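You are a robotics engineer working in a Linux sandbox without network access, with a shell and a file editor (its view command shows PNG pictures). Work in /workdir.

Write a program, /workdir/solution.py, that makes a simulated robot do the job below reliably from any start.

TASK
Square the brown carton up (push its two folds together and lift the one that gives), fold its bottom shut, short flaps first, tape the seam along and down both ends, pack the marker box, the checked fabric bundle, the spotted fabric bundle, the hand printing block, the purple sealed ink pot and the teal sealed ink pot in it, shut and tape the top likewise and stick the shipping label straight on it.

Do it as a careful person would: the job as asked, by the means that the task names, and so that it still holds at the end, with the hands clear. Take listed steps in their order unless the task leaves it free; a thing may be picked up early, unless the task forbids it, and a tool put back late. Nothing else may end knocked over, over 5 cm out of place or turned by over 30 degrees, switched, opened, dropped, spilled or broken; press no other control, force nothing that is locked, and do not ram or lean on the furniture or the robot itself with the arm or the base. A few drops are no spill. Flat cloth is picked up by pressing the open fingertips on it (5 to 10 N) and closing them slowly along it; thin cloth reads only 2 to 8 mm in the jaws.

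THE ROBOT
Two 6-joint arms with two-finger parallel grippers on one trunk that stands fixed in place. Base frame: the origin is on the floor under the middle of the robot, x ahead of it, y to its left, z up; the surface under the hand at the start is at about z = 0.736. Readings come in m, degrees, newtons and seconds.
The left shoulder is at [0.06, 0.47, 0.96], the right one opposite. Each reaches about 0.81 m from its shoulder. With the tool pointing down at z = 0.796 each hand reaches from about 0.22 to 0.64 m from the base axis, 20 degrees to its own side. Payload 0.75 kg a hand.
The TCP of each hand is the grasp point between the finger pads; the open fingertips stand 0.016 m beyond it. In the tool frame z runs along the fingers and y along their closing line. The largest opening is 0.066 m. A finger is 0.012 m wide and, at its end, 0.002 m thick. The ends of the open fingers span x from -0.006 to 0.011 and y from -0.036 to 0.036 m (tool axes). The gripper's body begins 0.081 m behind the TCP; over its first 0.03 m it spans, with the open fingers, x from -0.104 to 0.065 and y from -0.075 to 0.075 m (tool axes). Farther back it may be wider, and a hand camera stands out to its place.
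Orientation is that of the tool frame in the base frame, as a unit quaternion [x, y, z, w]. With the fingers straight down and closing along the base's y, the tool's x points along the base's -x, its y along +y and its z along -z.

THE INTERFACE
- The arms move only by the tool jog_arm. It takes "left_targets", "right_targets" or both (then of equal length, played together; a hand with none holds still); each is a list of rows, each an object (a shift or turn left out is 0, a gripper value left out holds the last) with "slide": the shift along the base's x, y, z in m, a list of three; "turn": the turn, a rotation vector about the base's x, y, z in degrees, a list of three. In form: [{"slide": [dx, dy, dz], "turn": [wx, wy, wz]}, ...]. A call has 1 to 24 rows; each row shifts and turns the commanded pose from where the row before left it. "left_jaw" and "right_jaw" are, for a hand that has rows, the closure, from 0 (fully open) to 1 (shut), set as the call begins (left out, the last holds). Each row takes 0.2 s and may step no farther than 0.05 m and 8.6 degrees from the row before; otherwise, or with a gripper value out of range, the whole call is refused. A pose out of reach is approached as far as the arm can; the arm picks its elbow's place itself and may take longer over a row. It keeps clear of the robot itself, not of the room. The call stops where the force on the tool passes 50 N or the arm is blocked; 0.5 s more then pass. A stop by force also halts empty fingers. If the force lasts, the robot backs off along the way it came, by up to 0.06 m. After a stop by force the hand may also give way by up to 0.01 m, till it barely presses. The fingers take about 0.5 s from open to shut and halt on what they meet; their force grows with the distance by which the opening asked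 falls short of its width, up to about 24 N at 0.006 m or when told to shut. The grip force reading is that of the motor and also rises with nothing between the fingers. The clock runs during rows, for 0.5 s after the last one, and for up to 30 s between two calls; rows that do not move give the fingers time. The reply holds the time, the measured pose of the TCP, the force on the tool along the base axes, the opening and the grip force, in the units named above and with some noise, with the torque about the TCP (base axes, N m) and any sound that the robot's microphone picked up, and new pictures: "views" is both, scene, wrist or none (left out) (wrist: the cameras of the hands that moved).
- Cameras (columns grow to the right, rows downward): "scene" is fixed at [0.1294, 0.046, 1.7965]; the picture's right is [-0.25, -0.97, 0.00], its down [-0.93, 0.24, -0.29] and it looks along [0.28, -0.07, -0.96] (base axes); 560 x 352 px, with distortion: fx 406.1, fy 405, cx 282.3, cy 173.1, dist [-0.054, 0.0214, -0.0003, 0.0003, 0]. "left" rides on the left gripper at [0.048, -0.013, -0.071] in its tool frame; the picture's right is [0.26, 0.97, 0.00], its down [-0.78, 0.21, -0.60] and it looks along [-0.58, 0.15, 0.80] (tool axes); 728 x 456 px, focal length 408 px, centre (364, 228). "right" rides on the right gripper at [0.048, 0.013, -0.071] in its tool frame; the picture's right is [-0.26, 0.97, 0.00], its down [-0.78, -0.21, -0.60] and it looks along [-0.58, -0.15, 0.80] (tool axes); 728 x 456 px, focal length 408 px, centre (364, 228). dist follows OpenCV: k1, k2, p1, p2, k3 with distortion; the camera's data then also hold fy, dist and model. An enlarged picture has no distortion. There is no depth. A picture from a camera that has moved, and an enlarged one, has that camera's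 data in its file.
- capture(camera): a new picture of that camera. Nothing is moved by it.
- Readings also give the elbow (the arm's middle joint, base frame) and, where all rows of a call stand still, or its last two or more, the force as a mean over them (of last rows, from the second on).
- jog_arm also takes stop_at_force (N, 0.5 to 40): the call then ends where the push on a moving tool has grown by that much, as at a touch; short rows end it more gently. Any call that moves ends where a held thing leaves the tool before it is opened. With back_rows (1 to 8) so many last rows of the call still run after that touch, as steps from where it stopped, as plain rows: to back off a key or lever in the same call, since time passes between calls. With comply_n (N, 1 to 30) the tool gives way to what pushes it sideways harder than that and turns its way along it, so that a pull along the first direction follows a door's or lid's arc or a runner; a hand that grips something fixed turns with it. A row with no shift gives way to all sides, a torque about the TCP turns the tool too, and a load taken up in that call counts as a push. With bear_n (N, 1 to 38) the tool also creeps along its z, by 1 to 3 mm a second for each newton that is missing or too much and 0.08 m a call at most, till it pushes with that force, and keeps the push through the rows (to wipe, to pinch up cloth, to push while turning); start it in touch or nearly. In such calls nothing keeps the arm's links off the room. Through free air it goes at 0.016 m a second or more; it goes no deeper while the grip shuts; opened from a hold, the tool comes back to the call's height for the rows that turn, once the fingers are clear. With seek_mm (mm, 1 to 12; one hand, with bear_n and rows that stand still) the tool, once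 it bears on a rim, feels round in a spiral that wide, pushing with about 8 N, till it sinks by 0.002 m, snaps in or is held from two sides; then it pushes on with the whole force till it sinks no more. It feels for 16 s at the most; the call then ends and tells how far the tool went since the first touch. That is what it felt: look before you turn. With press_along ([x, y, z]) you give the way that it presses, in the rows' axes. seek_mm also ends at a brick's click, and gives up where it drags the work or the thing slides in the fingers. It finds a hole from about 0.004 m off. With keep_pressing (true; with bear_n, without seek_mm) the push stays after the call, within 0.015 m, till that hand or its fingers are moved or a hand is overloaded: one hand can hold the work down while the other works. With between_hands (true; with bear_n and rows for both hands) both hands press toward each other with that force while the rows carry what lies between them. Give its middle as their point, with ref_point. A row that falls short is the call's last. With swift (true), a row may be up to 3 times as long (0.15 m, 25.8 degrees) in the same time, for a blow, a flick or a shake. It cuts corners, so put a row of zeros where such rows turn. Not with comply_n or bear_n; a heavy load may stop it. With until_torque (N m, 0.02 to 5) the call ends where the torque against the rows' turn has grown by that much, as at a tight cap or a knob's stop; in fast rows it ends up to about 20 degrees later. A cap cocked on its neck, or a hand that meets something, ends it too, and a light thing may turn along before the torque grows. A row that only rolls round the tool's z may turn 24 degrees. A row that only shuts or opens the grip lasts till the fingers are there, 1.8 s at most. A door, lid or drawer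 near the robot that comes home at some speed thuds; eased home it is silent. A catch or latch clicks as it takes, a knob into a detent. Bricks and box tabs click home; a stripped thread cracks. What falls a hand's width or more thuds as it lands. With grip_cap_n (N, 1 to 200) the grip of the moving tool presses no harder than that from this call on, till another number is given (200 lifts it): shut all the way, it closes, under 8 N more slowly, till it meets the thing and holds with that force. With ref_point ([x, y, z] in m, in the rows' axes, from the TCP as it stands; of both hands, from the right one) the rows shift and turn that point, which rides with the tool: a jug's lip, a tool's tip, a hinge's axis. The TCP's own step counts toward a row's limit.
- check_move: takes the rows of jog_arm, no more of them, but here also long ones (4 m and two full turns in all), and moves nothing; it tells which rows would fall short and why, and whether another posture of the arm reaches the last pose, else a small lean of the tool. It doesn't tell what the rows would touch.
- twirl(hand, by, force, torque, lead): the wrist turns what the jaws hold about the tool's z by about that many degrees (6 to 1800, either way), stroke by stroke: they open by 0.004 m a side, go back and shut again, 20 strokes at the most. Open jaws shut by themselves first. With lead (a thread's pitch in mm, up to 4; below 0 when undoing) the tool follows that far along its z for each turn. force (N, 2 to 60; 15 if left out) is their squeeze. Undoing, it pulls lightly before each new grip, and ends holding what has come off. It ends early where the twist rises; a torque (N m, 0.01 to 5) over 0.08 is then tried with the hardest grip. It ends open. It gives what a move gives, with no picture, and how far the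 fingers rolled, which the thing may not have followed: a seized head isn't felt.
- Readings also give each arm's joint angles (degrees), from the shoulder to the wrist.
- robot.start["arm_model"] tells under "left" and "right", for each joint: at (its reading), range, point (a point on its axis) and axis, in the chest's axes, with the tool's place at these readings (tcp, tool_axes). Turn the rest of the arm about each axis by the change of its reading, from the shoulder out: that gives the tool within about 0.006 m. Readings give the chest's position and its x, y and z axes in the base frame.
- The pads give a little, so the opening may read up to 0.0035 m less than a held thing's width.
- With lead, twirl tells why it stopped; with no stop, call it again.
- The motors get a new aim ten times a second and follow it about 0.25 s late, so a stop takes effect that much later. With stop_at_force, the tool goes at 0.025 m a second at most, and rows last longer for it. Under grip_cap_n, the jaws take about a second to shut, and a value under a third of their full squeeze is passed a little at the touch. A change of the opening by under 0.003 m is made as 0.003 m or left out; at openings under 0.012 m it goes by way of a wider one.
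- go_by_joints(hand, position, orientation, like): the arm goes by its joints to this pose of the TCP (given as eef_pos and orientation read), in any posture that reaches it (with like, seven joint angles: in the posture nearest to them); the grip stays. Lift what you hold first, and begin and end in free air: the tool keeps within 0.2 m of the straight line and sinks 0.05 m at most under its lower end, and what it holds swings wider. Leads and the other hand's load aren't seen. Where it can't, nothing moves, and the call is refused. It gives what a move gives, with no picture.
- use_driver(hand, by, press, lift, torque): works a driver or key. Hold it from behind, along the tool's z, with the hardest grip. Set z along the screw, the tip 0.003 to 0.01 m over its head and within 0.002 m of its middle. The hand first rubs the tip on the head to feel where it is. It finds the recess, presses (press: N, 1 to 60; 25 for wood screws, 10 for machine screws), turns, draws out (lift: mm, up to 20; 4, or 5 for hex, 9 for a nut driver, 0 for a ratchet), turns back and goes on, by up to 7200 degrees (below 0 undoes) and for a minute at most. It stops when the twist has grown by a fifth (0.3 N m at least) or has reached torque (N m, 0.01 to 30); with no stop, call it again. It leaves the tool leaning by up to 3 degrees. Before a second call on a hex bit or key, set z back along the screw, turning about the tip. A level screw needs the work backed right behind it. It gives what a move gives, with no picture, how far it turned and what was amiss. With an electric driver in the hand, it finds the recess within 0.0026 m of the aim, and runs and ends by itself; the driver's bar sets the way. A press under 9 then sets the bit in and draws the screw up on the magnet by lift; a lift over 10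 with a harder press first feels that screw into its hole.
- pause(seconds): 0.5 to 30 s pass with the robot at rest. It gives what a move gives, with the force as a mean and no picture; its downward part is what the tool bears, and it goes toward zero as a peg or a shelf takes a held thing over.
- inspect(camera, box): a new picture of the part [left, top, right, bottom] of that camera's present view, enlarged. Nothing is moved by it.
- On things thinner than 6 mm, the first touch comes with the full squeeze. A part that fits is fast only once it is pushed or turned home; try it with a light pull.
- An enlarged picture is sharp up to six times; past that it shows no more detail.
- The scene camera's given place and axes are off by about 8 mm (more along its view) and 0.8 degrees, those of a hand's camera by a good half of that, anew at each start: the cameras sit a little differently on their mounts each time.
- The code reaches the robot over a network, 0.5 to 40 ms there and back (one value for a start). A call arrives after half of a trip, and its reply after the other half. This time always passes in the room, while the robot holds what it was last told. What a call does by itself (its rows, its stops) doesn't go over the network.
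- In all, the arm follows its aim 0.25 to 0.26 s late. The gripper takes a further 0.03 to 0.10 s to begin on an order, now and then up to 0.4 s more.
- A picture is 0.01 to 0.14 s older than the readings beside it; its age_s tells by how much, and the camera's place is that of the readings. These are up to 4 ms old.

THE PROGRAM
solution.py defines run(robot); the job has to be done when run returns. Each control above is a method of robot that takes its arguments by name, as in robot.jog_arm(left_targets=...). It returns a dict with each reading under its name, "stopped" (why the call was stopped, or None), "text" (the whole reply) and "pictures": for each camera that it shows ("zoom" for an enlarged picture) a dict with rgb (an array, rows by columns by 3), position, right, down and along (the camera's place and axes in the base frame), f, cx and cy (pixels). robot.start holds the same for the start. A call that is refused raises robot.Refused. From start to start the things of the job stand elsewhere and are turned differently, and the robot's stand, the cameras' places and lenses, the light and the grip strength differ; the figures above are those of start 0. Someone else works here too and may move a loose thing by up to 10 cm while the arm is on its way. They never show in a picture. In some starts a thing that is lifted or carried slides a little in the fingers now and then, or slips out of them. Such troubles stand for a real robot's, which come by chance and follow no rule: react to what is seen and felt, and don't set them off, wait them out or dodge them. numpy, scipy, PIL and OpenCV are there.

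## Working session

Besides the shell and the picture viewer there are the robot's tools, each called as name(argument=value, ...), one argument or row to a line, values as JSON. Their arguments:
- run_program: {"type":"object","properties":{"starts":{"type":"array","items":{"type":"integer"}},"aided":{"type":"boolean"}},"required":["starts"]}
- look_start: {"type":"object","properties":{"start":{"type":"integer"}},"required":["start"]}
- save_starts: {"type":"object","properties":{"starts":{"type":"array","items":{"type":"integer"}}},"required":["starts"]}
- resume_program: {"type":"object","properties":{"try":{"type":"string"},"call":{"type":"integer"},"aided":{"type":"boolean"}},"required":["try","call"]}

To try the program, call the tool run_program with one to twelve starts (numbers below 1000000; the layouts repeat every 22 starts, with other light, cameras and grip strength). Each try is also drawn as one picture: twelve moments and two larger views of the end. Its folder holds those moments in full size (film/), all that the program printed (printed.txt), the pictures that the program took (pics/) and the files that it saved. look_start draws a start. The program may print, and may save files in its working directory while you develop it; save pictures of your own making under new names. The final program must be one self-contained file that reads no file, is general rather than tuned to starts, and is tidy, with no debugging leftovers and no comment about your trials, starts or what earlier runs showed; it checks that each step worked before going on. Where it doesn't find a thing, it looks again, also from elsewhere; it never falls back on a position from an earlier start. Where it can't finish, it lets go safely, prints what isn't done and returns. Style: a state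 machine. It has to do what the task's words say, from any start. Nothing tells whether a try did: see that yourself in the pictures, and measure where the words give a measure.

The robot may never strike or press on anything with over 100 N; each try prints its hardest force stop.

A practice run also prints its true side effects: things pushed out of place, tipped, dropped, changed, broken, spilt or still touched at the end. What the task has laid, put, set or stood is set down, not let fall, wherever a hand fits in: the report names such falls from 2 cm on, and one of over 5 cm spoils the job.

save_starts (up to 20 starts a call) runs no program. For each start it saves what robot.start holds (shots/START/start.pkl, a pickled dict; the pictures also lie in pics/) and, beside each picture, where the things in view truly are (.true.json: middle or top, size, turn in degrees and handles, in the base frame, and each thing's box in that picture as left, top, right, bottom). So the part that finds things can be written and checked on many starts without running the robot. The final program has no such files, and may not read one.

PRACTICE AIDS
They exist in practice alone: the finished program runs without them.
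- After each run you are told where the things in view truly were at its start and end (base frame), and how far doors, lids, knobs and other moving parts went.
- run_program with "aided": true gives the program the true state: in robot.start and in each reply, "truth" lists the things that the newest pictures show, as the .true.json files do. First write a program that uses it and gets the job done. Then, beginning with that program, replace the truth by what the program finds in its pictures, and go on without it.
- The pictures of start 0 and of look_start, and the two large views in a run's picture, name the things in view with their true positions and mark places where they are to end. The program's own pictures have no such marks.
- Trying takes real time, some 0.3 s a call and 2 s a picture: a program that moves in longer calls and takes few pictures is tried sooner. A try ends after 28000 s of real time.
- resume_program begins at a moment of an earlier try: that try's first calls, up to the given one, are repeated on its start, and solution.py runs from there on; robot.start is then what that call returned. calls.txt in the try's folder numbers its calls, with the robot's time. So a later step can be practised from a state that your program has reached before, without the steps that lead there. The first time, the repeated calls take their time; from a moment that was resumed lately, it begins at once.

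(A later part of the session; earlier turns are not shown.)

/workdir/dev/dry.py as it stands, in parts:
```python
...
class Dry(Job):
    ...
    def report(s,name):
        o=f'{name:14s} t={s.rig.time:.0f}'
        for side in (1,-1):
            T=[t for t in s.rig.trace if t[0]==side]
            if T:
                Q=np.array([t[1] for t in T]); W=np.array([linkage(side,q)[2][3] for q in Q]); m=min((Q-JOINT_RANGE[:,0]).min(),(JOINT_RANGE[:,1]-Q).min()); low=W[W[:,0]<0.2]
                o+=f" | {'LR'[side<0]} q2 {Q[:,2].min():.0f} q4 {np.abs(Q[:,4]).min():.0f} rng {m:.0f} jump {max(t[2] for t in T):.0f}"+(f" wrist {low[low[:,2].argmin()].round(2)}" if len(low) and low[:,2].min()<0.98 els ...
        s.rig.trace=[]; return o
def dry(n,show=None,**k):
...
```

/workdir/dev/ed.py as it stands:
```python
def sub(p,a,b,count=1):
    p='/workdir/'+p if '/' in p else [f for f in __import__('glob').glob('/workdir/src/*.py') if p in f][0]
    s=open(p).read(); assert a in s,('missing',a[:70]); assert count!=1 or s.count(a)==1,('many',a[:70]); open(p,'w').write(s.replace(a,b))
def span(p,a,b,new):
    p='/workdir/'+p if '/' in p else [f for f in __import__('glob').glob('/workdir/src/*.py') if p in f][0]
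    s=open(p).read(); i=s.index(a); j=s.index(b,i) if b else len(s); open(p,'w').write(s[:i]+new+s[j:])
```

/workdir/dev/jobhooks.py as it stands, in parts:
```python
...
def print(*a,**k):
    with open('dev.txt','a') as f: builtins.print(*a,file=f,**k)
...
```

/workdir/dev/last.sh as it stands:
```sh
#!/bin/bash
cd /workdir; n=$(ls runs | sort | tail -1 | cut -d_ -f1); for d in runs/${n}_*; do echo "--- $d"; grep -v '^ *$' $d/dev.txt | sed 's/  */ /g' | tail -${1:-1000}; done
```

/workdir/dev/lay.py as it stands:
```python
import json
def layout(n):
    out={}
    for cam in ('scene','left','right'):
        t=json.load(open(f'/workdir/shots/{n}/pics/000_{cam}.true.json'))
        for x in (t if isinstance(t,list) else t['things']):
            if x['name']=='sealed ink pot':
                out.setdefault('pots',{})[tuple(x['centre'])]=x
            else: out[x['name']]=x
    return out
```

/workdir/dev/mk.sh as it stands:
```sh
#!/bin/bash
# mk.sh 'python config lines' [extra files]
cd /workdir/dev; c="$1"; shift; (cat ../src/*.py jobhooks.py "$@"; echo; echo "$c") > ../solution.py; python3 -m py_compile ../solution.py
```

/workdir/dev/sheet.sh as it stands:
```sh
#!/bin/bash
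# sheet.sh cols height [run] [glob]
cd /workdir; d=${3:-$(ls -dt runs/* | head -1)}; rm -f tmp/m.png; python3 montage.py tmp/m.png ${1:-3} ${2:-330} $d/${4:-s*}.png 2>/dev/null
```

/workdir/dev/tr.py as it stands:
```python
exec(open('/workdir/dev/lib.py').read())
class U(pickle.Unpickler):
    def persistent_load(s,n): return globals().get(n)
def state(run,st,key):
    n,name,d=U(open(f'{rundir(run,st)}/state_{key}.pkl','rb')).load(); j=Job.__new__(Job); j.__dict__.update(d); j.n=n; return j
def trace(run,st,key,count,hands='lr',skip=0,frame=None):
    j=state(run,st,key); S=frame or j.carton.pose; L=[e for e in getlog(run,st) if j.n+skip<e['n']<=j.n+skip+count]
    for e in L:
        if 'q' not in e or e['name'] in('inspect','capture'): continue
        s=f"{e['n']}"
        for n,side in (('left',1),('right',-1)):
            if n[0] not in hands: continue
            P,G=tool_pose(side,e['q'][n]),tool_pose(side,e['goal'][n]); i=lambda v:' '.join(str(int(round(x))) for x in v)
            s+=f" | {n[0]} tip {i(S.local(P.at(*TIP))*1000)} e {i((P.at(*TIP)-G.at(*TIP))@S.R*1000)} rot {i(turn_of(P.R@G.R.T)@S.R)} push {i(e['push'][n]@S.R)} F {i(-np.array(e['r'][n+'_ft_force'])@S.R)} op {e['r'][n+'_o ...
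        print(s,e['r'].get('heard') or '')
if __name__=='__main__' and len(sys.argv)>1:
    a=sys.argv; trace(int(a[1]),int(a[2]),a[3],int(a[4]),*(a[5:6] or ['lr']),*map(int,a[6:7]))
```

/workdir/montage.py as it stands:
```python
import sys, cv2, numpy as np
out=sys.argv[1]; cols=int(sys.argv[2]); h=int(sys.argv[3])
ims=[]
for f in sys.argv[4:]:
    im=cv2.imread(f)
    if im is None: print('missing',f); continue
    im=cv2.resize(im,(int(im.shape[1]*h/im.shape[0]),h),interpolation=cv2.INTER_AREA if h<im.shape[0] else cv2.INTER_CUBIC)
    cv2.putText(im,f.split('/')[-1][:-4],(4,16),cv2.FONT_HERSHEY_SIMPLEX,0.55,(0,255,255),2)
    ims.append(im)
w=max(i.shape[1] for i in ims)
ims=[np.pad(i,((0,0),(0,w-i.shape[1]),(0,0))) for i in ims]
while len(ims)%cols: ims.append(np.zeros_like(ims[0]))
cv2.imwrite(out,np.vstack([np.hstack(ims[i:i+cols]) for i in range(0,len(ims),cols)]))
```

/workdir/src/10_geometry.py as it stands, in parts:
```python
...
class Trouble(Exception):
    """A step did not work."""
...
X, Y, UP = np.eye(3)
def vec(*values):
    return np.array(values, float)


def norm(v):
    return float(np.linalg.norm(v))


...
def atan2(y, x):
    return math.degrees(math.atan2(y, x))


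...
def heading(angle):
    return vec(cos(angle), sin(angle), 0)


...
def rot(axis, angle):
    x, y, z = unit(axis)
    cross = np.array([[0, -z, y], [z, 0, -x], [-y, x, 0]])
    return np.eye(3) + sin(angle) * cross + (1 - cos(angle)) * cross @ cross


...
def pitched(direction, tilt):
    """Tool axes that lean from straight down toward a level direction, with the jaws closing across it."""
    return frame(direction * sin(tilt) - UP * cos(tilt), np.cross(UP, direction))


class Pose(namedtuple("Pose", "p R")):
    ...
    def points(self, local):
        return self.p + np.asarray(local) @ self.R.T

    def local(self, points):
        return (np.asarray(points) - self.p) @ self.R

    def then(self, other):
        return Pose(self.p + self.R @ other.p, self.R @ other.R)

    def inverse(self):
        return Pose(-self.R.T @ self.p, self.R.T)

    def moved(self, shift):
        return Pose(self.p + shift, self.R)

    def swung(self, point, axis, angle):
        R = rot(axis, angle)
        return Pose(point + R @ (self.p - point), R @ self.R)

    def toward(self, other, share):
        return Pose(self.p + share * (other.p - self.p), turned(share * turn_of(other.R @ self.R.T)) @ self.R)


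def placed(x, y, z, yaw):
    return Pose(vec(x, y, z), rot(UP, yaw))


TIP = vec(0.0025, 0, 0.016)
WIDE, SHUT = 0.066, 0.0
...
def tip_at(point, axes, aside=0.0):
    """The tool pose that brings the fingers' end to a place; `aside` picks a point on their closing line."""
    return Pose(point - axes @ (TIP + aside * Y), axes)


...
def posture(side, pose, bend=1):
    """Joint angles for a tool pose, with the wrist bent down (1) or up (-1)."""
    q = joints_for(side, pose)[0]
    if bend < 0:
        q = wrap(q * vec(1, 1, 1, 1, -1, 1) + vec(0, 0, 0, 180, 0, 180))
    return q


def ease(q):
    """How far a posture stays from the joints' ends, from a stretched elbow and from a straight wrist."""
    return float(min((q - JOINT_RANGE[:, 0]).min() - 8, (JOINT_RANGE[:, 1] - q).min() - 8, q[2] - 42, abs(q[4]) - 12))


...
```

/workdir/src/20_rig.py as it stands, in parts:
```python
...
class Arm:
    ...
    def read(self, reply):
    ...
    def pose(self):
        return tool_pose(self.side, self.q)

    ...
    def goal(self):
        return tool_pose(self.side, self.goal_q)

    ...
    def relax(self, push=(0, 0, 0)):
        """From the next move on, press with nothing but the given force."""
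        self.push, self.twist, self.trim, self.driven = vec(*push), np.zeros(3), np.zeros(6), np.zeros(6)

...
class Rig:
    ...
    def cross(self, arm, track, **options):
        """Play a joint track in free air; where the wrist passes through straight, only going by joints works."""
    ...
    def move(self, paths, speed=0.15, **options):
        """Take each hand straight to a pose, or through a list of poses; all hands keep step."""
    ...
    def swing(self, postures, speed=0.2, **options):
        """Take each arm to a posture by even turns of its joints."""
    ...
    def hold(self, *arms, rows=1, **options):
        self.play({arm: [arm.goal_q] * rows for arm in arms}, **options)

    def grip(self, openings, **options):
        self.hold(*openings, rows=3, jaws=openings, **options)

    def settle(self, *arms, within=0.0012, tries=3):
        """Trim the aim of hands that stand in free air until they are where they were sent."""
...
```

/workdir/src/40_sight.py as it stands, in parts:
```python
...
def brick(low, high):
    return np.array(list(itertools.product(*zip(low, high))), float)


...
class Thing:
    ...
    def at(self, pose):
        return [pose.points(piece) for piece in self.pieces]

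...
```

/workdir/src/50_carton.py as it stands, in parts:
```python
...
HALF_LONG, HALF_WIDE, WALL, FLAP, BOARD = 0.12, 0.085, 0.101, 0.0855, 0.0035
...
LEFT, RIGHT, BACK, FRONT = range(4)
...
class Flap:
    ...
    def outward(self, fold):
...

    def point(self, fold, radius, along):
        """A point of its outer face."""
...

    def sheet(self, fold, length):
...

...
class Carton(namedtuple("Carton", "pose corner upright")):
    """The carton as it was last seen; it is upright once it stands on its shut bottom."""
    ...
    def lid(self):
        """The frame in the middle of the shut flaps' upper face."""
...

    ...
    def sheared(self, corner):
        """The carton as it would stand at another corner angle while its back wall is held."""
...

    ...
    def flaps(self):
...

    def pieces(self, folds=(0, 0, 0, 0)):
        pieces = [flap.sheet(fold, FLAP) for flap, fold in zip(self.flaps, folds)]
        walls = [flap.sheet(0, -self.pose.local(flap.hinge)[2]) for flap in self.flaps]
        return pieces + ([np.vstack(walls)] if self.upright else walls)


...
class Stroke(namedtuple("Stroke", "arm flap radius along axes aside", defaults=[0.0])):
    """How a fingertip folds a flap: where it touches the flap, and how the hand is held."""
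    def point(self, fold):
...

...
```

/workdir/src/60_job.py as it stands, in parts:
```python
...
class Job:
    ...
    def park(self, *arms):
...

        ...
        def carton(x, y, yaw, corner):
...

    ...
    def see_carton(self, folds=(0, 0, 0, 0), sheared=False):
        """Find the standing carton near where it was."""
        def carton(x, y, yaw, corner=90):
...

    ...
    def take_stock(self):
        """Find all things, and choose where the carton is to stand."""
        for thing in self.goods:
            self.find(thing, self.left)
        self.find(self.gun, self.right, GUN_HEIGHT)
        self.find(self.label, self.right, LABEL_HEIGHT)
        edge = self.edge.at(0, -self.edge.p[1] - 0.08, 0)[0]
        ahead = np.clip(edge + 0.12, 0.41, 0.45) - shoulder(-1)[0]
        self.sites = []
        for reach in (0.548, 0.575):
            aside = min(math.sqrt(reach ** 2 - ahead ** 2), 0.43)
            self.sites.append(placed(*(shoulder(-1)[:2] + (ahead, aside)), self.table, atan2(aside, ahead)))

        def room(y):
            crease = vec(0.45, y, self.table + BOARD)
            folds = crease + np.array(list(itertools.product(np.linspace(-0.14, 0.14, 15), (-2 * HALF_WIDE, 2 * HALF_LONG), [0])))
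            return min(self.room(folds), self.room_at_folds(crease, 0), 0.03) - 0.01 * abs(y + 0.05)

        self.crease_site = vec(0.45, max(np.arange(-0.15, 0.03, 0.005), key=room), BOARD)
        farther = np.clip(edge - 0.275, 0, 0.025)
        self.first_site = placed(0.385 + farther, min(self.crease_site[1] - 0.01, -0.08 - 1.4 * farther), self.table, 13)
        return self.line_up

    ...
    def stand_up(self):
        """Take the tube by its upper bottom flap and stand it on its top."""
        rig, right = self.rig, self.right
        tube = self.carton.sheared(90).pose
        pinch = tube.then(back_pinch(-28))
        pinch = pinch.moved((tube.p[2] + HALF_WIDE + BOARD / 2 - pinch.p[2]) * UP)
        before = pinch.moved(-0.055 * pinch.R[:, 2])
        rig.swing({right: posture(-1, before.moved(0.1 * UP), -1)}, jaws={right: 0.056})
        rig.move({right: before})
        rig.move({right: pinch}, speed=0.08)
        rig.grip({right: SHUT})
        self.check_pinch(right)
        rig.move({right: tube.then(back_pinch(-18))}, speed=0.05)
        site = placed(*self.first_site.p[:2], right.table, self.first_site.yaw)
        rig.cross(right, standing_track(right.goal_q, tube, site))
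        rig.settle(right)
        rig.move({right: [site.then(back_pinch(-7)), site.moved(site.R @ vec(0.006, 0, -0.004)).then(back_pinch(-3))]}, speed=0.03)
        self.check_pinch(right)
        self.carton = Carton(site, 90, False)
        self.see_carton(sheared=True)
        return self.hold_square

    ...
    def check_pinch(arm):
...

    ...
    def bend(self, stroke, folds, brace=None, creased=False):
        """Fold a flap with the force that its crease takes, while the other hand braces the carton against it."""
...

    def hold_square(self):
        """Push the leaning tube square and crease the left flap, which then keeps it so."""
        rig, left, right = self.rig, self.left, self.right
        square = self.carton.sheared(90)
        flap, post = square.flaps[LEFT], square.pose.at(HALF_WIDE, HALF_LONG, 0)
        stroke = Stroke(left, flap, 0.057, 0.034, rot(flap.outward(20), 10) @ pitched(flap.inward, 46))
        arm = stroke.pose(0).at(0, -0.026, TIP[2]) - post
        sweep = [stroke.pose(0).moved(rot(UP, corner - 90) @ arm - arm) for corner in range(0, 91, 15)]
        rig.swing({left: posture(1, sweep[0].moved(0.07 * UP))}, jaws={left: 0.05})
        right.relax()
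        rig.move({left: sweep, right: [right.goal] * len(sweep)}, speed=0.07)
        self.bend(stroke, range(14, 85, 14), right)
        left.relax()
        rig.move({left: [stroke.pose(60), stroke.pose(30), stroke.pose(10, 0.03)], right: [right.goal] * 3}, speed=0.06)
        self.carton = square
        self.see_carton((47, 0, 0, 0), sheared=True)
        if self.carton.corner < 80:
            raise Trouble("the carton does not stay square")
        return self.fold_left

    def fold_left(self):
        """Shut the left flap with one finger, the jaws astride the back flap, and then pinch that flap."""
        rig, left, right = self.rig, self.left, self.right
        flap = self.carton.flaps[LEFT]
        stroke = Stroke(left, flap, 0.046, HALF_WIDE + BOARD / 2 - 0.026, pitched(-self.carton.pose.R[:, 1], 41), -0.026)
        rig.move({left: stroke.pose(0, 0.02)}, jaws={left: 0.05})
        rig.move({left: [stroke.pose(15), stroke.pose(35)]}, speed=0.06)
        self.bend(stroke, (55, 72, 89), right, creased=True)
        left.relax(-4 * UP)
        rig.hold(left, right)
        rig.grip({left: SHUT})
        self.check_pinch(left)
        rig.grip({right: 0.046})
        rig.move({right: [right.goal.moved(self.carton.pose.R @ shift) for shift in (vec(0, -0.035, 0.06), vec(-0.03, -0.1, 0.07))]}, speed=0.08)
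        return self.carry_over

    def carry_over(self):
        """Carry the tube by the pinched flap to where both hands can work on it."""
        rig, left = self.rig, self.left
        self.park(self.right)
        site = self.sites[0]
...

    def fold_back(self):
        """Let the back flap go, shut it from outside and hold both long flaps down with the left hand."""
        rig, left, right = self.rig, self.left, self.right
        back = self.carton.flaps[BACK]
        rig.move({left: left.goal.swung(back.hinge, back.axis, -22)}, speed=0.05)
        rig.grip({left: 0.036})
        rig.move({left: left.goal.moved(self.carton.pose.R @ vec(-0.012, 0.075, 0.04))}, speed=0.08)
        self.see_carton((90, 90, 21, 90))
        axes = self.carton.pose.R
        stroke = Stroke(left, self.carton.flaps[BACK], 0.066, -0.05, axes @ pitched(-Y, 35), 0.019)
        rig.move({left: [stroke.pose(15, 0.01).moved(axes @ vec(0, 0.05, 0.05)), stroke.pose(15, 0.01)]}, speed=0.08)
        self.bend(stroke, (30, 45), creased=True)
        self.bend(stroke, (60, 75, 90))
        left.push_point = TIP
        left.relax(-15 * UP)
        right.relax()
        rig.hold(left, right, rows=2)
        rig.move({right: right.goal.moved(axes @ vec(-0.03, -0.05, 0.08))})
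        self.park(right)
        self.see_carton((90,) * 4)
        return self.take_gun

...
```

```bash
cd /workdir; cat > dev/cv.py <<'EOF'
exec(open('/workdir/dev/tr.py').read().replace("__name__=='__main__'","False"))
def hand_parts(op,skip=0.0):
    P={}
    for s in (1,-1):
        pts=[]
        for d in (skip,0.06,0.065,0.09):
            w,t=np.interp(d,[0,0.065],[0.006,0.027]),np.interp(d,[0,0.06],[0.002,0.027])
            pts+=[(0.0025*(1-d/0.09)+x,s*(op/2+y),d) for x in (-w,w) for y in (0,t)]
        P['f+' if s>0 else 'f-']=pts
    P['rail']=brick((-0.018,-0.075,0.09),(0.018,0.075,0.114)); P['cam']=brick((0.03,-0.026,0.086),(0.064,0.026,0.108))
    P['block']=[(x,y,d) for x,d in ((-0.106,0.112),(-0.115,0.133),(-0.075,0.152),(-0.03,0.125),(-0.03,0.15)) for y in (-0.024,0.024)]
    P['wrist']=brick((-0.038,-0.032,0.114),(0.03,0.032,0.24))
    return {k:np.array(v,float)*vec(1,1,-1)+TIP*UP for k,v in P.items()}
_c=np.array([heading(a) for a in range(0,360,3)]); _r=np.random.default_rng(0).normal(size=(500,3))
DIRS=np.vstack([_c,_c[:,[2,0,1]],_c[:,[1,2,0]],_r/np.linalg.norm(_r,axis=1)[:,None]])
def cgap(A,B,R=np.eye(3)):
    U=DIRS@R.T; return ((A@U.T).min(0)-(B@U.T).max(0)).max()
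def carton_parts(c,folds):
    P={}
    for n,f,a in zip('LRBF',c.flaps,folds):
        ax=lambda a:np.column_stack([f.axis,f.outward(a),np.cross(f.axis,f.outward(a))])
        if a is not None: P[n]=(f.sheet(a,FLAP),ax(a))
        P[n+'w']=(f.sheet(0,-c.pose.local(f.hinge)[2]),ax(0))
    return P
def worst(pose,op,parts,skip=0.02,ignore=()):
    H={k:pose.points(v) for k,v in hand_parts(op,skip).items()}; best=(9,'')
    for n,(B,R) in parts.items():
        U=DIRS@R.T; m=(B@U.T).max(0)
        for k,A in H.items():
            if k+n in ignore or k[0]+n in ignore: continue
            g=((A@U.T).min(0)-m).max()
            if g<best[0]: best=(g,k+n)
    return best
def w(*a,**k): g,n=worst(*a,**k); return f'{g*1000:.0f}{n}'
EOF
cat > dev/q4.py <<'EOF'
exec(open('/workdir/dev/cv.py').read())
c=Carton(placed(0.39,-0.09,0.736,13),90,False); f=c.flaps[LEFT]
s=Stroke(None,f,0.057,0.034,rot(f.outward(20),10)@pitched(f.inward,46))
print('hold',[w(s.pose(a),0.05,carton_parts(c,(a,0,0,0)),ignore=('fL',)) for a in range(0,85,14)])
print([ (c.pose.local(s.pose(0).at(0,y,0.016))*1000).round() for y in (-0.025,0.025)])
s=Stroke(None,f,0.046,HALF_WIDE+BOARD/2-0.026,pitched(-c.pose.R[:,1],41),-0.026)
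print('left',[w(s.pose(a),0.05,carton_parts(c,(a,0,0,0)),ignore=('fL',)) for a in range(0,91,15)])
c=Carton(placed(0.41,-0.048,0.736,50),90,False)
s=Stroke(None,c.flaps[RIGHT],0.06,0,c.pose.R@pitched(heading(50),65))
print('right',[w(s.pose(a),0,carton_parts(c,(85,a,0,0)),ignore=('fR',)) for a in range(0,91,15)])
s=Stroke(None,c.flaps[FRONT],0.062,-0.04,c.pose.R@pitched(heading(35),50))
print('front',[w(s.pose(a),0,carton_parts(c,(85,60 if a<60 else a,42,a)),ignore=('fF',)) for a in range(0,91,15)])
s=Stroke(None,c.flaps[BACK],0.066,-0.05,c.pose.R@pitched(-Y,35),0.019)
print('back',[w(s.pose(a),0.036,carton_parts(c,(90,90,a,90)),ignore=('fB',)) for a in range(15,91,15)])
EOF
python3 dev/q4.py
```

```text
hold ['20f+B', '9f+B', '-1f+B', '-7f+B', '-9f+B', '-10f+B', '-11f+B']
[array([ 10., 125., 246.]), array([ 59., 127., 238.])]
left ['26f+B', '23f+B', '23f+B', '23f+B', '18railB', '8railB', '-2railB']
right ['28railF', '14railF', '2railF', '-10railF', '-21railF', '-27railF', '-31railF']
front ['34f-R', '25f-R', '17f+R', '9f+R', '-2f+R', '6f+R', '12f+R']
back ['31camB', '31camB', '35camB', '40camB', '30f-F', '13f-F']
```

```bash
cd /workdir; cat > dev/q4.py <<'EOF'
exec(open('/workdir/dev/cv.py').read())
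c=Carton(placed(0.39,-0.09,0.736,13),90,False); f=c.flaps[LEFT]
for al,op,r in ((0.03,0.044,0),(0.03,0.044,-8),(0.034,0.05,-10)):
    s=Stroke(None,f,0.057,al,rot(f.outward(20),r)@pitched(f.inward,46))
    print('hold',[w(s.pose(a),op,carton_parts(c,(a,0,0,0)),ignore=('fL',)) for a in range(0,85,14)],posture(1,s.pose(42)).round())
def site(reach,x): a=x-0.06; b=min(math.sqrt(reach**2-a*a),0.43); return placed(x,-0.47+b,0.736,atan2(b,a))
C=[Carton(site(0.548,0.41),90,False),Carton(site(0.548,0.45),90,False),Carton(site(0.575,0.41),90,True),Carton(site(0.575,0.45),90,True)]
c=C[0]; PP={a:carton_parts(c,(None,a,42*(a==90),0)) for a in (0,45,75,90)}
for P in PP.values(): [P.pop(k) for k in ('Lw','Bw')]
res=[]
for h,p,r,al,rad in itertools.product((50,60,70,80,90),(35,45,55,65),range(-90,91,15),(0,0.015,0.03),(0.06,)):
    A=pitched(heading(h),p)@rot(UP,r)
    e=min(ease(posture(-1,Stroke(None,k.flaps[RIGHT],rad,al,k.pose.R@A).pose(a))) for k in C for a in (0,90))
    if e<5: continue
    s=Stroke(None,c.flaps[RIGHT],rad,al,c.pose.R@A); g=min(worst(s.pose(a),0,P,ignore=('fR',)) for a,P in PP.items())
    res.append((round(g[0]*1000),g[1],round(e),h,p,r,al,rad))
for r in sorted(res)[::-1][:25]: print(r)
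EOF
time python3 dev/q4.py
```

```text
hold ['26f+B', '17f+B', '11f+B', '7f+B', '6f+B', '6f+B', '-3railB'] [ 46.  21.  90.  40.  35. -57.]
hold ['28f+B', '21f+B', '15f+B', '11f+B', '9f+B', '8f+B', '-0railB'] [ 48.  20.  92.  36.  31. -61.]
hold ['23f+B', '15f+B', '9f+B', '5f+B', '3f+B', '1f+B', '0f+B'] [ 48.  20.  91.  36.  30. -62.]
(-1, 'f+F', 6, 70, 65, -15, 0.03, 0.06)
(-4, 'camF', 19, 60, 45, 60, 0.03, 0.06)
(-4, 'camF', 5, 70, 65, 75, 0.03, 0.06)
(-5, 'wristF', 24, 50, 35, 60, 0.03, 0.06)
(-5, 'railF', 16, 60, 55, 75, 0.03, 0.06)
(-5, 'railF', 6, 70, 65, 0, 0.03, 0.06)
(-6, 'railF', 10, 70, 55, -30, 0.03, 0.06)
(-6, 'camF', 25, 50, 35, 45, 0.03, 0.06)
(-6, 'camF', 18, 60, 45, 75, 0.03, 0.06)
(-6, 'camF', 9, 70, 55, 60, 0.03, 0.06)
(-7, 'railF', 5, 60, 35, 15, 0, 0.06)
(-7, 'f-F', 16, 60, 55, 90, 0.03, 0.06)
(-7, 'f+F', 6, 70, 65, -30, 0.03, 0.06)
(-8, 'railF', 17, 50, 65, 75, 0.015, 0.06)
(-8, 'f-F', 13, 60, 65, 90, 0.03, 0.06)
(-8, 'f+F', 19, 60, 45, 45, 0.03, 0.06)
(-8, 'camF', 8, 70, 55, 75, 0.03, 0.06)
(-9, 'railF', 9, 70, 45, -45, 0.03, 0.06)
(-9, 'railF', 7, 60, 35, -60, 0, 0.06)
(-9, 'railF', 6, 70, 65, 15, 0.03, 0.06)
(-9, 'f+F', 14, 60, 65, 0, 0.03, 0.06)
(-9, 'camF', 19, 60, 35, 60, 0.03, 0.06)
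(-9, 'camF', 16, 50, 65, 90, 0.015, 0.06)
(-10, 'railF', 13, 60, 35, 15, 0.015, 0.06)
(-10, 'railF', 11, 60, 65, -30, 0.015, 0.06)
real	0m2.054s
user	0m2.089s
sys	0m0.080s
```

```bash
cd /workdir; cat > dev/q4.py <<'EOF'
exec(open('/workdir/dev/cv.py').read())
def site(reach,x): a=x-0.06; b=min(math.sqrt(reach**2-a*a),0.43); return placed(x,-0.47+b,0.736,atan2(b,a))
C=[Carton(site(0.548,0.41),90,False),Carton(site(0.575,0.45),90,True)]
c=C[0]; PP={a:carton_parts(c,(None,a,38*(a>80),0)) for a in (0,45,75,88)}
for P in PP.values(): [P.pop(k) for k in ('Lw','Bw')]
res=[]
for h,p,al,rad in itertools.product(range(10,91,10),range(25,66,5),(0,0.015,0.03,0.045),(0.05,0.068)):
  for r in range(-90,121,15):
    A=pitched(heading(h),p)@rot(UP,r)
    e=min(ease(posture(-1,Stroke(None,k.flaps[RIGHT],rad,al,k.pose.R@A).pose(a,0.012*(a==0)))) for k in C for a in (0,90))
    if e<3: continue
    s=Stroke(None,c.flaps[RIGHT],rad,al,c.pose.R@A); g=min(worst(s.pose(a),0,P,ignore=('fR',)) for a,P in PP.items())
    res.append((round(g[0]*1000),g[1],round(e),h,p,r,al,rad,w(s.pose(0),0,{'R':PP[0]['R']})))
for r in sorted(res)[::-1][:25]: print(r)
EOF
time python3 dev/q4.py
```

```text
(6, 'f+F', 4, 60, 65, -90, 0.015, 0.05, '9f-R')
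(5, 'railF', 3, 70, 65, 0, 0.03, 0.05, '11f+R')
(5, 'f-F', 4, 70, 65, -90, 0.03, 0.05, '11f-R')
(5, 'f-F', 3, 70, 60, -90, 0.03, 0.05, '10f-R')
(3, 'f+Rw', 4, 60, 65, -45, 0, 0.05, '11f+R')
(2, 'wristF', 6, 60, 40, -60, 0, 0.05, '3f-R')
(2, 'railF', 7, 60, 60, -45, 0, 0.05, '10f+R')
(2, 'railF', 5, 60, 25, -75, 0.015, 0.05, '-5f-R')
(1, 'railF', 7, 50, 25, 105, 0, 0.05, '-4f+R')
(1, 'f+F', 5, 70, 60, -15, 0.03, 0.05, '11f+R')
(1, 'f+F', 3, 70, 65, -15, 0.03, 0.05, '12f+R')
(0, 'railF', 9, 60, 55, -45, 0, 0.05, '9f+R')
(0, 'railF', 5, 70, 60, 0, 0.03, 0.05, '10f+R')
(0, 'railF', 5, 60, 35, -60, 0, 0.05, '1f-R')
(-1, 'railF', 7, 70, 55, -15, 0.03, 0.05, '9f+R')
(-1, 'railF', 6, 70, 55, 60, 0.03, 0.05, '9f+R')
(-1, 'f+F', 9, 60, 65, -30, 0.015, 0.05, '9f+R')
(-1, 'f+F', 9, 60, 55, -45, 0.015, 0.05, '9f+R')
(-1, 'camF', 7, 60, 45, 30, 0, 0.05, '4f+R')
(-1, 'camF', 4, 70, 60, 75, 0.03, 0.05, '10f+R')
(-1, 'camF', 4, 60, 40, 120, 0, 0.05, '4f+R')
(-2, 'wristF', 5, 60, 45, -60, 0, 0.05, '5f-R')
(-2, 'railF', 6, 70, 25, 15, 0.03, 0.05, '-3f+R')
(-2, 'railF', 5, 50, 35, -75, 0, 0.05, '-1f-R')
(-2, 'f-F', 13, 70, 35, 75, 0.045, 0.05, '2f+R')
real	0m18.261s
user	0m18.379s
sys	0m0.032s
```

```bash
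cd /workdir; cat > dev/q4.py <<'EOF'
exec(open('/workdir/dev/cv.py').read())
C=[Carton(placed(0.385,-0.08,0.736,13),90,False),Carton(placed(0.385,-0.15,0.736,13),90,False),Carton(placed(0.425,0.02,0.736,5),90,True),Carton(placed(0.38,-0.05,0.736,5),90,True)]
c=C[0]; PP={a:carton_parts(c,(None,a,42*(a>80),0)) for a in (0,45,75,88)}
for P in PP.values(): [P.pop(k) for k in ('Lw','Bw')]
res=[]
for h,p,al,rad in itertools.product((80,85,90,95),range(35,66,5),(0,0.01,0.02,0.03),(0.058,0.066)):
  for r in range(-45,46,15):
    A=pitched(heading(h),p)@rot(UP,r)
    e=min(ease(posture(-1,Stroke(None,k.flaps[RIGHT],rad,al,k.pose.R@A).pose(a,0.012*(a==0)))) for k in C for a in (0,90))
    if e<8: continue
    s=Stroke(None,c.flaps[RIGHT],rad,al,c.pose.R@A); g=min(worst(s.pose(a),0,P,ignore=('fR',)) for a,P in PP.items())
    res.append((round(g[0]*1000),g[1],round(e),h,p,r,al,rad,w(s.pose(0),0,{'R':PP[0]['R']})))
for r in sorted(res)[::-1][:8]: print(r)
print([r for r in res if r[3]==90 and r[5]==0 and r[4]==50])
EOF
time python3 dev/q4.py
```

```text
(13, 'f+Rw', 23, 90, 65, 0, 0.02, 0.058, '15f-R')
(13, 'f+Rw', 22, 90, 65, 0, 0.03, 0.058, '15f+R')
(12, 'railF', 25, 95, 40, -30, 0.03, 0.058, '4f-R')
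(12, 'railF', 12, 85, 60, -15, 0.02, 0.058, '13f-R')
(12, 'railB', 21, 95, 45, -30, 0.03, 0.058, '6f-R')
(12, 'railB', 13, 85, 60, -15, 0.01, 0.058, '13f-R')
(11, 'railF', 24, 80, 50, 45, 0.01, 0.058, '8f+R')
(11, 'railF', 10, 85, 60, -15, 0.03, 0.058, '13f-R')
[(1, 'f-B', 25, 90, 50, 0, 0, 0.058, '11f+R'), (1, 'f-B', 25, 90, 50, 0, 0, 0.066, '11f+R'), (0, 'railF', 27, 90, 50, 0, 0.01, 0.058, '11f+R'), (0, 'railF', 26, 90, 50, 0, 0.01, 0.066, '11f+R'), (-2, 'railF', 28, 90, 50, 0, 0.02, 0.058, '11f+R'), (-10, 'railF', 27, 90, 50, 0, 0.02, 0.066, '11f+R'), (-2, 'railF', 29, 90, 50, 0, 0.03, 0.058, '11f+R'), (-10, 'railF', 29, 90, 50, 0, 0.03, 0.066, '11f+R')]
real	0m5.498s
user	0m5.522s
sys	0m0.062s
```

```bash
cd /workdir; cat > /tmp/e.py <<'EOF'
exec(open('/workdir/dev/ed.py').read())
sub('50_car','''    def pieces(self''','''    def pinch(self, side):
        """The right hand's pose on the upright back (1) or front (-1) flap."""
        return self.lid.then(tip_at(vec(side * (HALF_WIDE + BOARD / 2), -0.04, FLAP - 0.035), pitched(Y, 36)))

    def pieces(self''')
span('60_job','    def hold_square','    def fold_back','''    def hold_square(self):
        """Push the leaning tube square and crease the left flap, which then keeps it so."""
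        rig, left, right = self.rig, self.left, self.right
        square = self.carton.sheared(90)
        flap, post = square.flaps[LEFT], square.pose.at(HALF_WIDE, HALF_LONG, 0)
        stroke = Stroke(left, flap, 0.057, 0.03, pitched(flap.inward, 46))
        lever = stroke.pose(0).at(0, -0.022, TIP[2]) - post
        sweep = [stroke.pose(0).moved(rot(UP, corner - 90) @ lever - lever) for corner in range(0, 91, 15)]
        rig.swing({left: posture(1, sweep[0].moved(0.07 * UP))}, jaws={left: 0.044})
        right.relax()
        rig.move({left: sweep, right: [right.goal] * len(sweep)}, speed=0.07)
        self.bend(stroke, range(14, 57, 14), right)
        left.relax()
        rig.move({left: [stroke.pose(30), stroke.pose(10, 0.03)], right: [right.goal] * 2}, speed=0.06)
        self.carton = square
        self.see_carton((28, 0, 0, 0), sheared=True)
        if self.carton.corner < 80:
            raise Trouble("the carton does not stay square")
        return self.fold_left

    def fold_left(self):
        """Shut the left flap with one finger, the jaws astride the back flap, and then pinch that flap."""
        rig, left, right = self.rig, self.left, self.right
        flap = self.carton.flaps[LEFT]
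        stroke = Stroke(left, flap, 0.046, HALF_WIDE + BOARD / 2 - 0.025, pitched(-self.carton.pose.R[:, 1], 44), -0.025)
        rig.move({left: stroke.pose(0, 0.02)}, jaws={left: 0.05})
        self.bend(stroke, (0, 15, 30), right, creased=not self.carton.upright)
        self.bend(stroke, (45, 60, 75, 89), right)
        left.relax(-5 * UP)
        rig.hold(left, right)
        rig.grip({left: SHUT})
        self.check_pinch(left)
        rig.grip({right: 0.046})
        rig.move({right: [right.goal.moved(self.carton.pose.R @ shift) for shift in (vec(0, -0.035, 0.06), vec(-0.03, -0.1, 0.07))]}, speed=0.08)
        self.park(right)
        self.see_carton((80, 0, 0, 0), sheared=True)
        return self.fold_right

    def fold_right(self):
        """Shut the right flap, and lever the back flap over both short ones so that it holds them down."""
        rig, left, right, axes = self.rig, self.left, self.right, self.carton.pose.R
        stroke = Stroke(right, self.carton.flaps[RIGHT], 0.06, -0.02, axes @ pitched(Y, 64))
        rig.swing({right: posture(-1, stroke.pose(0, 0.02).moved(0.07 * UP))}, jaws={right: SHUT})
        rig.move({right: [stroke.pose(0, 0.02), stroke.pose(0, 0.003)]}, speed=0.08)
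        self.bend(stroke, (15, 30, 45, 60, 75, 88), left)
        back = self.carton.flaps[BACK]
        left.push_point, left.push, pinch = left.goal.local(back.hinge), -6 * UP, left.goal
        for fold, torque in ((20, 0.5), (42, 0.6)):
            left.twist = torque * back.axis
            rig.move({left: pinch.swung(back.hinge, back.axis, fold)}, speed=0.04)
        self.check_pinch(left)
        right.relax()
        rig.move({right: [right.goal.moved(axes @ shift) for shift in (vec(0, -0.02, 0.025), vec(-0.01, -0.08, 0.04), vec(-0.01, -0.08, 0.11))]}, speed=0.08)
        return self.carry_over

    def carry_over(self):
        """Carry the carton by its long flaps to where the tape gun can get round it."""
        rig, left, right = self.rig, self.left, self.right
        self.see_carton((88, 88, 42, 0))
        site, pinch = self.sites[self.carton.upright], self.carton.pinch(-1)
        rig.move({right: pinch.moved(0.06 * UP)}, jaws={right: 0.036})
        rig.move({right: pinch}, speed=0.06)
        rig.grip({right: SHUT})
        self.check_pinch(right)
        start = self.carton.pose
        site = site.moved((start.p[2] - site.p[2]) * UP)
        way = [start.toward(site, done).moved(0.008 * UP) for done in np.linspace(0, 1, 7)] + [site]
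        left.relax()
        rig.move({arm: [pose.then(start.inverse().then(arm.goal)) for pose in way] for arm in rig.arms}, speed=0.05)
        left.relax(-6 * UP)
        rig.hold(left)
        self.check_pinch(left)
        rig.grip({right: 0.036})
        rig.move({right: [right.goal.moved(0.055 * UP), right.goal.moved(site.R @ vec(-0.04, 0, 0.055))]}, speed=0.08)
        self.carton = self.carton._replace(pose=site)
        self.see_carton((88, 88, 42, 0))
        return self.fold_front

    def fold_front(self):
        rig, left, right = self.rig, self.left, self.right
        stroke = Stroke(right, self.carton.flaps[FRONT], 0.062, -0.04, self.carton.pose.R @ pitched(heading(35), 50))
        rig.move({right: [stroke.pose(0, 0.03).moved(0.03 * UP), stroke.pose(0, 0.02), stroke.pose(0, 0.002)]}, speed=0.1, jaws={right: SHUT})
        self.bend(stroke, range(15, 91, 15), left)
        right.relax(-18 * UP)
        rig.hold(left, right, rows=2)
        return self.fold_back

''')
EOF
python3 /tmp/e.py; python3 - <<'EOF'
exec(open('/workdir/dev/cv.py').read())
c=Carton(placed(0.385,-0.08,0.736,0),90,False); f=c.flaps[RIGHT]; print(c.pose.local(f.point(0,0.06,0.02)))
print(w(c.pinch(1),0.036,carton_parts(c,(0,0,0,0)),skip=0),w(c.pinch(-1),0.036,carton_parts(c,(88,88,42,0)),skip=0))
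f=c.flaps[LEFT]
for p in (41,44,48,52):
  s=Stroke(None,f,0.046,HALF_WIDE+BOARD/2-0.025,pitched(-Y,p),-0.025)
  print('left',[w(s.pose(a),0.05,carton_parts(c,(a,0,0,0)),ignore=('fL',)) for a in range(0,91,15)])
EOF
```

```text
[-0.02   -0.1235  0.243 ]
12camB 12camF
left ['26f+B', '23f-B', '23f-B', '23f-B', '18railB', '8railB', '-2railB']
left ['26f+B', '23f-B', '23f-B', '23f-B', '20railB', '9railB', '2railB']
left ['27f-B', '23f-B', '23f-B', '23f-B', '21railB', '12railB', '7railB']
left ['28f-B', '23f-B', '23f-B', '23f-B', '23f-B', '16railB', '12railB']
```

```bash
cd /workdir; cat > /tmp/e.py <<'EOF'
exec(open('/workdir/dev/ed.py').read())
sub('60_job','0.06, -0.02, axes @ pitched(Y, 64)','0.06, 0.02, axes @ pitched(Y, 64)')
sub('60_job','pitched(-self.carton.pose.R[:, 1], 44)','pitched(-self.carton.pose.R[:, 1], 49)')
EOF
python3 /tmp/e.py; python3 - <<'EOF' | grep " t="
exec(open('/workdir/dev/dry.py').read())
for n in (8,13,17): dry(n,show=('fold_right','carry_over','fold_left','fold_front','fold_back'))
EOF
dev/mk.sh "SNAPS='all';RESUME=('073_start3','hold_square')"
```

```text
8 fold_left      t=91 | L q2 86 q4 35 rng 42 jump 6 | R q2 43 q4 84 rng 26 jump 8
8 fold_right     t=115 | L q2 86 q4 0 rng 42 jump 7 | R q2 101 q4 68 rng 27 jump 5
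8 carry_over     t=128 | L q2 102 q4 6 rng 48 jump 7 | R q2 60 q4 60 rng 23 jump 6
8 fold_front     t=138 | L q2 104 q4 48 rng 48 jump 0 | R q2 77 q4 45 rng 29 jump 4
8 fold_back      t=159 | L q2 81 q4 31 rng 6 jump 7 | R q2 95 q4 45 rng 26 jump 5
13 fold_left      t=92 | L q2 72 q4 38 rng 34 jump 6 | R q2 38 q4 87 rng 26 jump 8
13 fold_right     t=115 | L q2 72 q4 3 rng 34 jump 7 | R q2 95 q4 73 rng 26 jump 5
13 carry_over     t=128 | L q2 91 q4 4 rng 41 jump 5 | R q2 61 q4 64 rng 23 jump 6
13 fold_front     t=138 | L q2 93 q4 40 rng 42 jump 0 | R q2 77 q4 45 rng 29 jump 4
13 fold_back      t=159 | L q2 64 q4 24 rng 36 jump 6 | R q2 95 q4 45 rng 26 jump 5
17 fold_left      t=95 | L q2 73 q4 35 rng 34 jump 6 | R q2 57 q4 81 rng 26 jump 8
17 fold_right     t=117 | L q2 73 q4 5 rng 34 jump 6 | R q2 103 q4 73 rng 26 jump 6
17 carry_over     t=130 | L q2 90 q4 8 rng 39 jump 4 | R q2 62 q4 63 rng 24 jump 6
17 fold_front     t=141 | L q2 104 q4 48 rng 47 jump 0 | R q2 79 q4 44 rng 30 jump 4
17 fold_back      t=161 | L q2 83 q4 30 rng 45 jump 6 | R q2 96 q4 44 rng 26 jump 5
```

resume_program(
  try="073_start3",
  call=111,
  aided=true,
)

```text
start 3: the program ran to its end; ended at 160 s after 9 calls; force stops 0; side effects: kit carton left bottom is still touched; kit carton back bottom is still touched; picture: runs/074_start3/film.png
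truly, at the start (base frame, m): brown carton middle [0.456, 0.062, 0.742], turned -102.0 degrees; marker box middle [0.657, 0.293, 0.751], turned -104.0 degrees; brown carton inside top [0.412, 0.071, 0.829], turned -102.0 degrees; checked fabric bundle middle [0.325, 0.412, 0.757], turned -70.0 degrees; spotted fabric bundle middle [0.51, 0.44, 0.757], turned -100.0 degrees; hand printing block middle [0.497, 0.31, 0.762], turned -96.0 degrees; sealed ink pot middle [0.335, 0.31, 0.761], turned -51.0 degrees; sealed ink pot middle [0.427, 0.311, 0.761], turned -79.0 degrees; shipping label middle [0.462, -0.485, 0.816], turned -81.0 degrees; brown carton back bottom flap middle [0.33, -0.085, 0.752], turned to 0.0 degrees (shut 90.0, open 0.0); brown carton back wall middle [0.421, -0.104, 0.752], turned to 178.0 degrees (shut 90.0, open 0.0); brown carton front bottom flap middle [0.364, 0.081, 0.742], turned to 0.0 degrees (shut 90.0, open 0.0); brown carton left bottom flap middle [0.375, 0.115, 0.749], turned to 0.0 degrees (shut 90.0, open 0.0); brown carton left wall middle [0.463, 0.097, 0.749], turned to 2.0 degrees (shut 90.0, open 0.0); brown carton back top flap middle [0.513, -0.123, 0.752], turned to 0.0 degrees (shut 90.0, open 0.0); brown carton front top flap middle [0.548, 0.043, 0.742], turned to 0.0 degrees (shut 90.0, open 0.0)
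truly, at the end (base frame, m): brown carton middle [0.31, -0.082, 0.878], turned -77.0 degrees; marker box middle [0.657, 0.293, 0.751], turned -104.0 degrees; brown carton inside top [0.394, -0.062, 0.922], turned -77.0 degrees; checked fabric bundle middle [0.325, 0.412, 0.757], turned -70.0 degrees; spotted fabric bundle middle [0.51, 0.44, 0.757], turned -100.0 degrees; hand printing block middle [0.497, 0.31, 0.762], turned -96.0 degrees; sealed ink pot middle [0.335, 0.31, 0.761], turned -51.0 degrees; sealed ink pot middle [0.427, 0.311, 0.761], turned -79.0 degrees; shipping label middle [0.462, -0.485, 0.816], turned -81.0 degrees; brown carton left bottom flap middle [0.37, 0.04, 0.967], turned to 3.7 degrees (shut 90.0, open 0.0); brown carton back bottom flap middle [0.485, -0.069, 0.971], turned to -2.5 degrees (shut 90.0, open 0.0); brown carton right bottom flap middle [0.424, -0.195, 0.967], turned to 0.0 degrees (shut 90.0, open 0.0); brown carton back wall middle [0.483, -0.07, 0.877], turned to 99.3 degrees (shut 90.0, open 0.0); brown carton left wall middle [0.369, 0.043, 0.877], turned to 80.7 degrees (shut 90.0, open 0.0); brown carton right wall middle [0.424, -0.195, 0.877], turned to 80.7 degrees (shut 90.0, open 0.0); brown carton front bottom flap middle [0.31, -0.082, 0.971], turned to 0.0 degrees (shut 90.0, open 0.0)
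truly, parts that move: brown carton back bottom flap turns from 90 (shut) to 0 (open) degrees: 0 at the start, -12 to 0.3 on the way, -2.5 at the end; brown carton back wall turns from 90 (shut) to 0 (open) degrees: 178 at the start, 51.2 to 178 on the way, 99.3 at the end; brown carton front bottom flap turns from 90 (shut) to 0 (open) degrees: 0 at the start, 0 to 0.1 on the way, 0 at the end; brown carton left bottom flap turns from 90 (shut) to 0 (open) degrees: 0 at the start, 0 to 16.4 on the way, 3.7 at the end; brown carton left wall turns from 90 (shut) to 0 (open) degrees: 2 at the start, 2 to 128.8 on the way, 80.7 at the end; brown carton back top flap turns from 90 (shut) to 0 (open) degrees: 0 at the start, -0.3 to 1.7 on the way, 1.7 at the end; brown carton front top flap turns from 90 (shut) to 0 (open) degrees: 0 at the start, 0 to 2.4 on the way, 1.4 at the end; brown carton left top flap turns from 90 (shut) to 0 (open) degrees: 0 at the start, 0 to 0.2 on the way, 0.2 at the end
```

```bash
cd /workdir; dev/last.sh; dev/sheet.sh 4 300
```

```text
--- runs/074_start3
== 111 hold_square t=146 k=1.25
 card 0.82 table 0.077 119 seen [ 0.398 -0.076] 12 th 80/81 err [ 1. 3. -1.] -0.6 t90 lb4
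hold_square: the carton is not as it should be
 lb4
end 120
```

View /workdir/tmp/m.png

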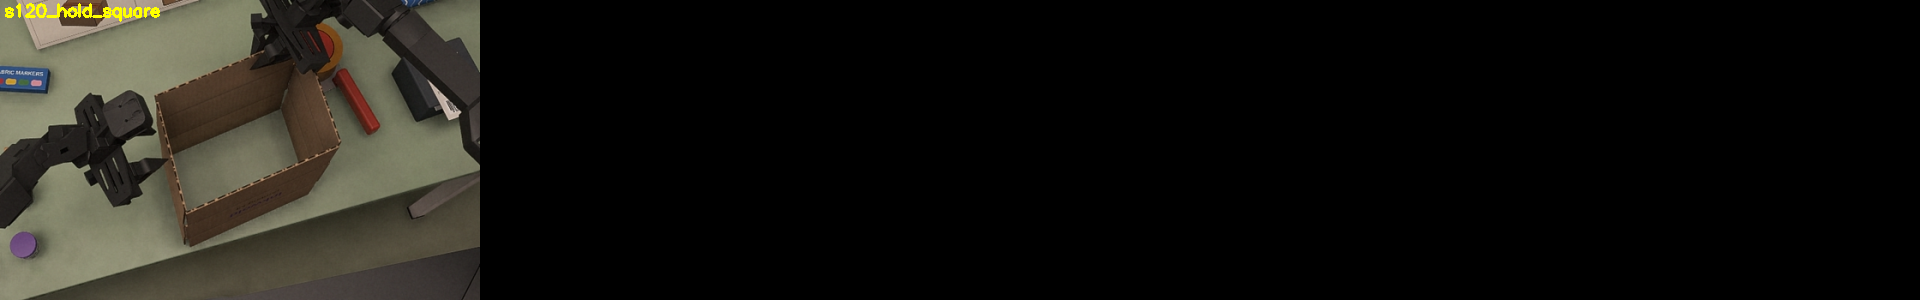

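```bash
cd /workdir; cat > /tmp/e.py <<'EOF'
exec(open('/workdir/dev/ed.py').read())
sub('60_job','''        farther = np.clip(edge - 0.275, 0, 0.025)
        self.first_site = placed(0.385 + farther, min(self.crease_site[1] - 0.01, -0.08 - 1.4 * farther), self.table, 13)
''','''        self.first_site = placed(np.clip(edge + 0.1, 0.385, 0.42), min(self.crease_site[1], -0.045), self.table, -4)
''')
span('60_job','    def hold_square','        left.relax(-5 * UP)','''    def push_square(self):
        """Push the standing tube past square, so that it springs back less."""
        rig, left, right = self.rig, self.left, self.right
        square = self.carton.sheared(90)
        flap, post = square.flaps[LEFT], square.pose.at(HALF_WIDE, HALF_LONG, 0)
        pose = Stroke(left, flap, 0.04, 0.02, pitched(flap.inward, STRADDLE)).pose(0)
        lever = pose.at(*TIP) - post
        sweep = [pose.moved(rot(UP, corner - 90) @ lever - lever) for corner in (15, 40, 65, 90, 112, 90, 65, 50)]
        rig.swing({left: posture(1, sweep[0].moved(0.07 * UP), -1)}, jaws={left: SHUT})
        right.relax()
        rig.move({left: sweep, right: [right.goal] * len(sweep)}, speed=0.06)
        self.see_carton(sheared=True)
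        if self.carton.corner < 58:
            raise Trouble("the carton does not stay open")
        return self.fold_left

    def fold_left(self):
        """Shut the left flap with one finger, the jaws astride the back flap, and then pinch that flap."""
        rig, left, right = self.rig, self.left, self.right
        self.carton = self.carton.sheared(90)
        flap = self.carton.flaps[LEFT]
        stroke = Stroke(left, flap, 0.05, HALF_WIDE + BOARD / 2 - 0.017, pitched(flap.inward, STRADDLE), -0.017)
        rig.move({left: stroke.pose(0, 0.022)}, jaws={left: 0.034}, speed=0.08)
        rig.settle(left)
        self.bend(stroke, (0, 15, 30, 45, 60, 75, 89), right)
''')
sub('60_job','self.hold_square','self.push_square')
sub('50_car','CARD = ','STRADDLE, LEVERED = 55, 46\nCARD = ')
sub('60_job','(42, 0.6)','(LEVERED, 0.6)'); sub('60_job','88, 42, 0','88, LEVERED, 0',2); sub('60_job','back.axis, -22)','back.axis, 22 - LEVERED)')
sub('60_job','''        rig.move({left: [stroke.pose(15, 0.01).moved(axes @ vec(0, 0.05, 0.05)), stroke.pose(15, 0.01)]}, speed=0.08)
''','''        rig.swing({left: posture(1, stroke.pose(15, 0.01).moved(axes @ vec(0, 0.16, 0.06)))}, speed=0.1)
        rig.move({left: [stroke.pose(15, 0.01).moved(axes @ vec(0, 0.05, 0.05)), stroke.pose(15, 0.01)]}, speed=0.08)
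''')
sub('60_job','''        rig.move({left: left.goal.moved(self.carton.pose.R @ vec(-0.012, 0.075, 0.04))}, speed=0.08)
''','''        rig.move({left: [left.goal.moved(self.carton.pose.R @ vec(-0.012, 0.075, height)) for height in (0.04, 0.07)]}, speed=0.08)
''')
sub('dev/dry.py',"q4 {np.abs(Q[:,4]).min():.0f}","q4 {Q[np.abs(Q[:,4]).argmin(),4]:.0f}")
EOF
python3 /tmp/e.py; python3 - <<'EOF' | grep " t=\|TROU"
exec(open('/workdir/dev/dry.py').read())
for n in (8,13,17): dry(n,show=('stand_up','push_square','fold_right','carry_over','fold_left','fold_front','fold_back'))
EOF
```

```text
8 stand_up       t=61 | R q2 62 q4 12 rng 26 jump 9 wrist [ 0.18 -0.19  0.91]
8 push_square    t=75 | L q2 81 q4 -13 rng 26 jump 6 | R q2 67 q4 69 rng 41 jump 0
8 fold_left      t=92 | L q2 73 q4 -55 rng 33 jump 4 | R q2 65 q4 69 rng 26 jump 8
8 fold_right     t=112 | L q2 73 q4 -28 rng 33 jump 5 | R q2 113 q4 47 rng 28 jump 5
8 carry_over     t=129 | L q2 100 q4 -17 rng 44 jump 6 | R q2 60 q4 44 rng 23 jump 6
8 fold_front     t=139 | L q2 108 q4 -48 rng 48 jump 0 | R q2 77 q4 45 rng 29 jump 4
8 fold_back      t=166 | L q2 81 q4 12 rng 46 jump 7 | R q2 95 q4 45 rng 26 jump 5
13 stand_up       t=62 | R q2 48 q4 -12 rng 26 jump 9 wrist [ 0.18 -0.2   0.91]
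13 push_square    t=76 | L q2 70 q4 13 rng 26 jump 6 | R q2 55 q4 74 rng 33 jump 0
13 fold_left      t=93 | L q2 61 q4 -60 rng 27 jump 5 | R q2 52 q4 74 rng 26 jump 8
13 fold_right     t=113 | L q2 61 q4 -29 rng 27 jump 5 | R q2 112 q4 49 rng 28 jump 5
13 carry_over     t=130 | L q2 92 q4 -13 rng 40 jump 7 | R q2 61 q4 47 rng 23 jump 6
13 fold_front     t=140 | L q2 97 q4 -39 rng 41 jump 0 | R q2 77 q4 45 rng 29 jump 4
13 fold_back      t=166 | L q2 64 q4 -12 rng 36 jump 8 | R q2 95 q4 45 rng 26 jump 5
17 stand_up       t=65 | R q2 77 q4 13 rng 19 jump 10 wrist [ 0.18 -0.3   0.9 ]
17 push_square    t=78 | L q2 70 q4 15 rng 26 jump 6 | R q2 82 q4 67 rng 49 jump 0
17 fold_left      t=95 | L q2 52 q4 -54 rng 21 jump 5 | R q2 78 q4 67 rng 26 jump 8
17 fold_right     t=115 | L q2 52 q4 -19 rng 21 jump 7 | R q2 113 q4 57 rng 28 jump 6
17 carry_over     t=132 | L q2 83 q4 -12 rng 34 jump 7 | R q2 62 q4 47 rng 24 jump 6
17 fold_front     t=142 | L q2 108 q4 -48 rng 47 jump 0 | R q2 79 q4 44 rng 30 jump 4
17 fold_back      t=168 | L q2 83 q4 -14 rng 45 jump 7 | R q2 96 q4 44 rng 26 jump 5
```

```bash
cd /workdir; dev/mk.sh "SNAPS='all'"
```

```text
(no output)
```

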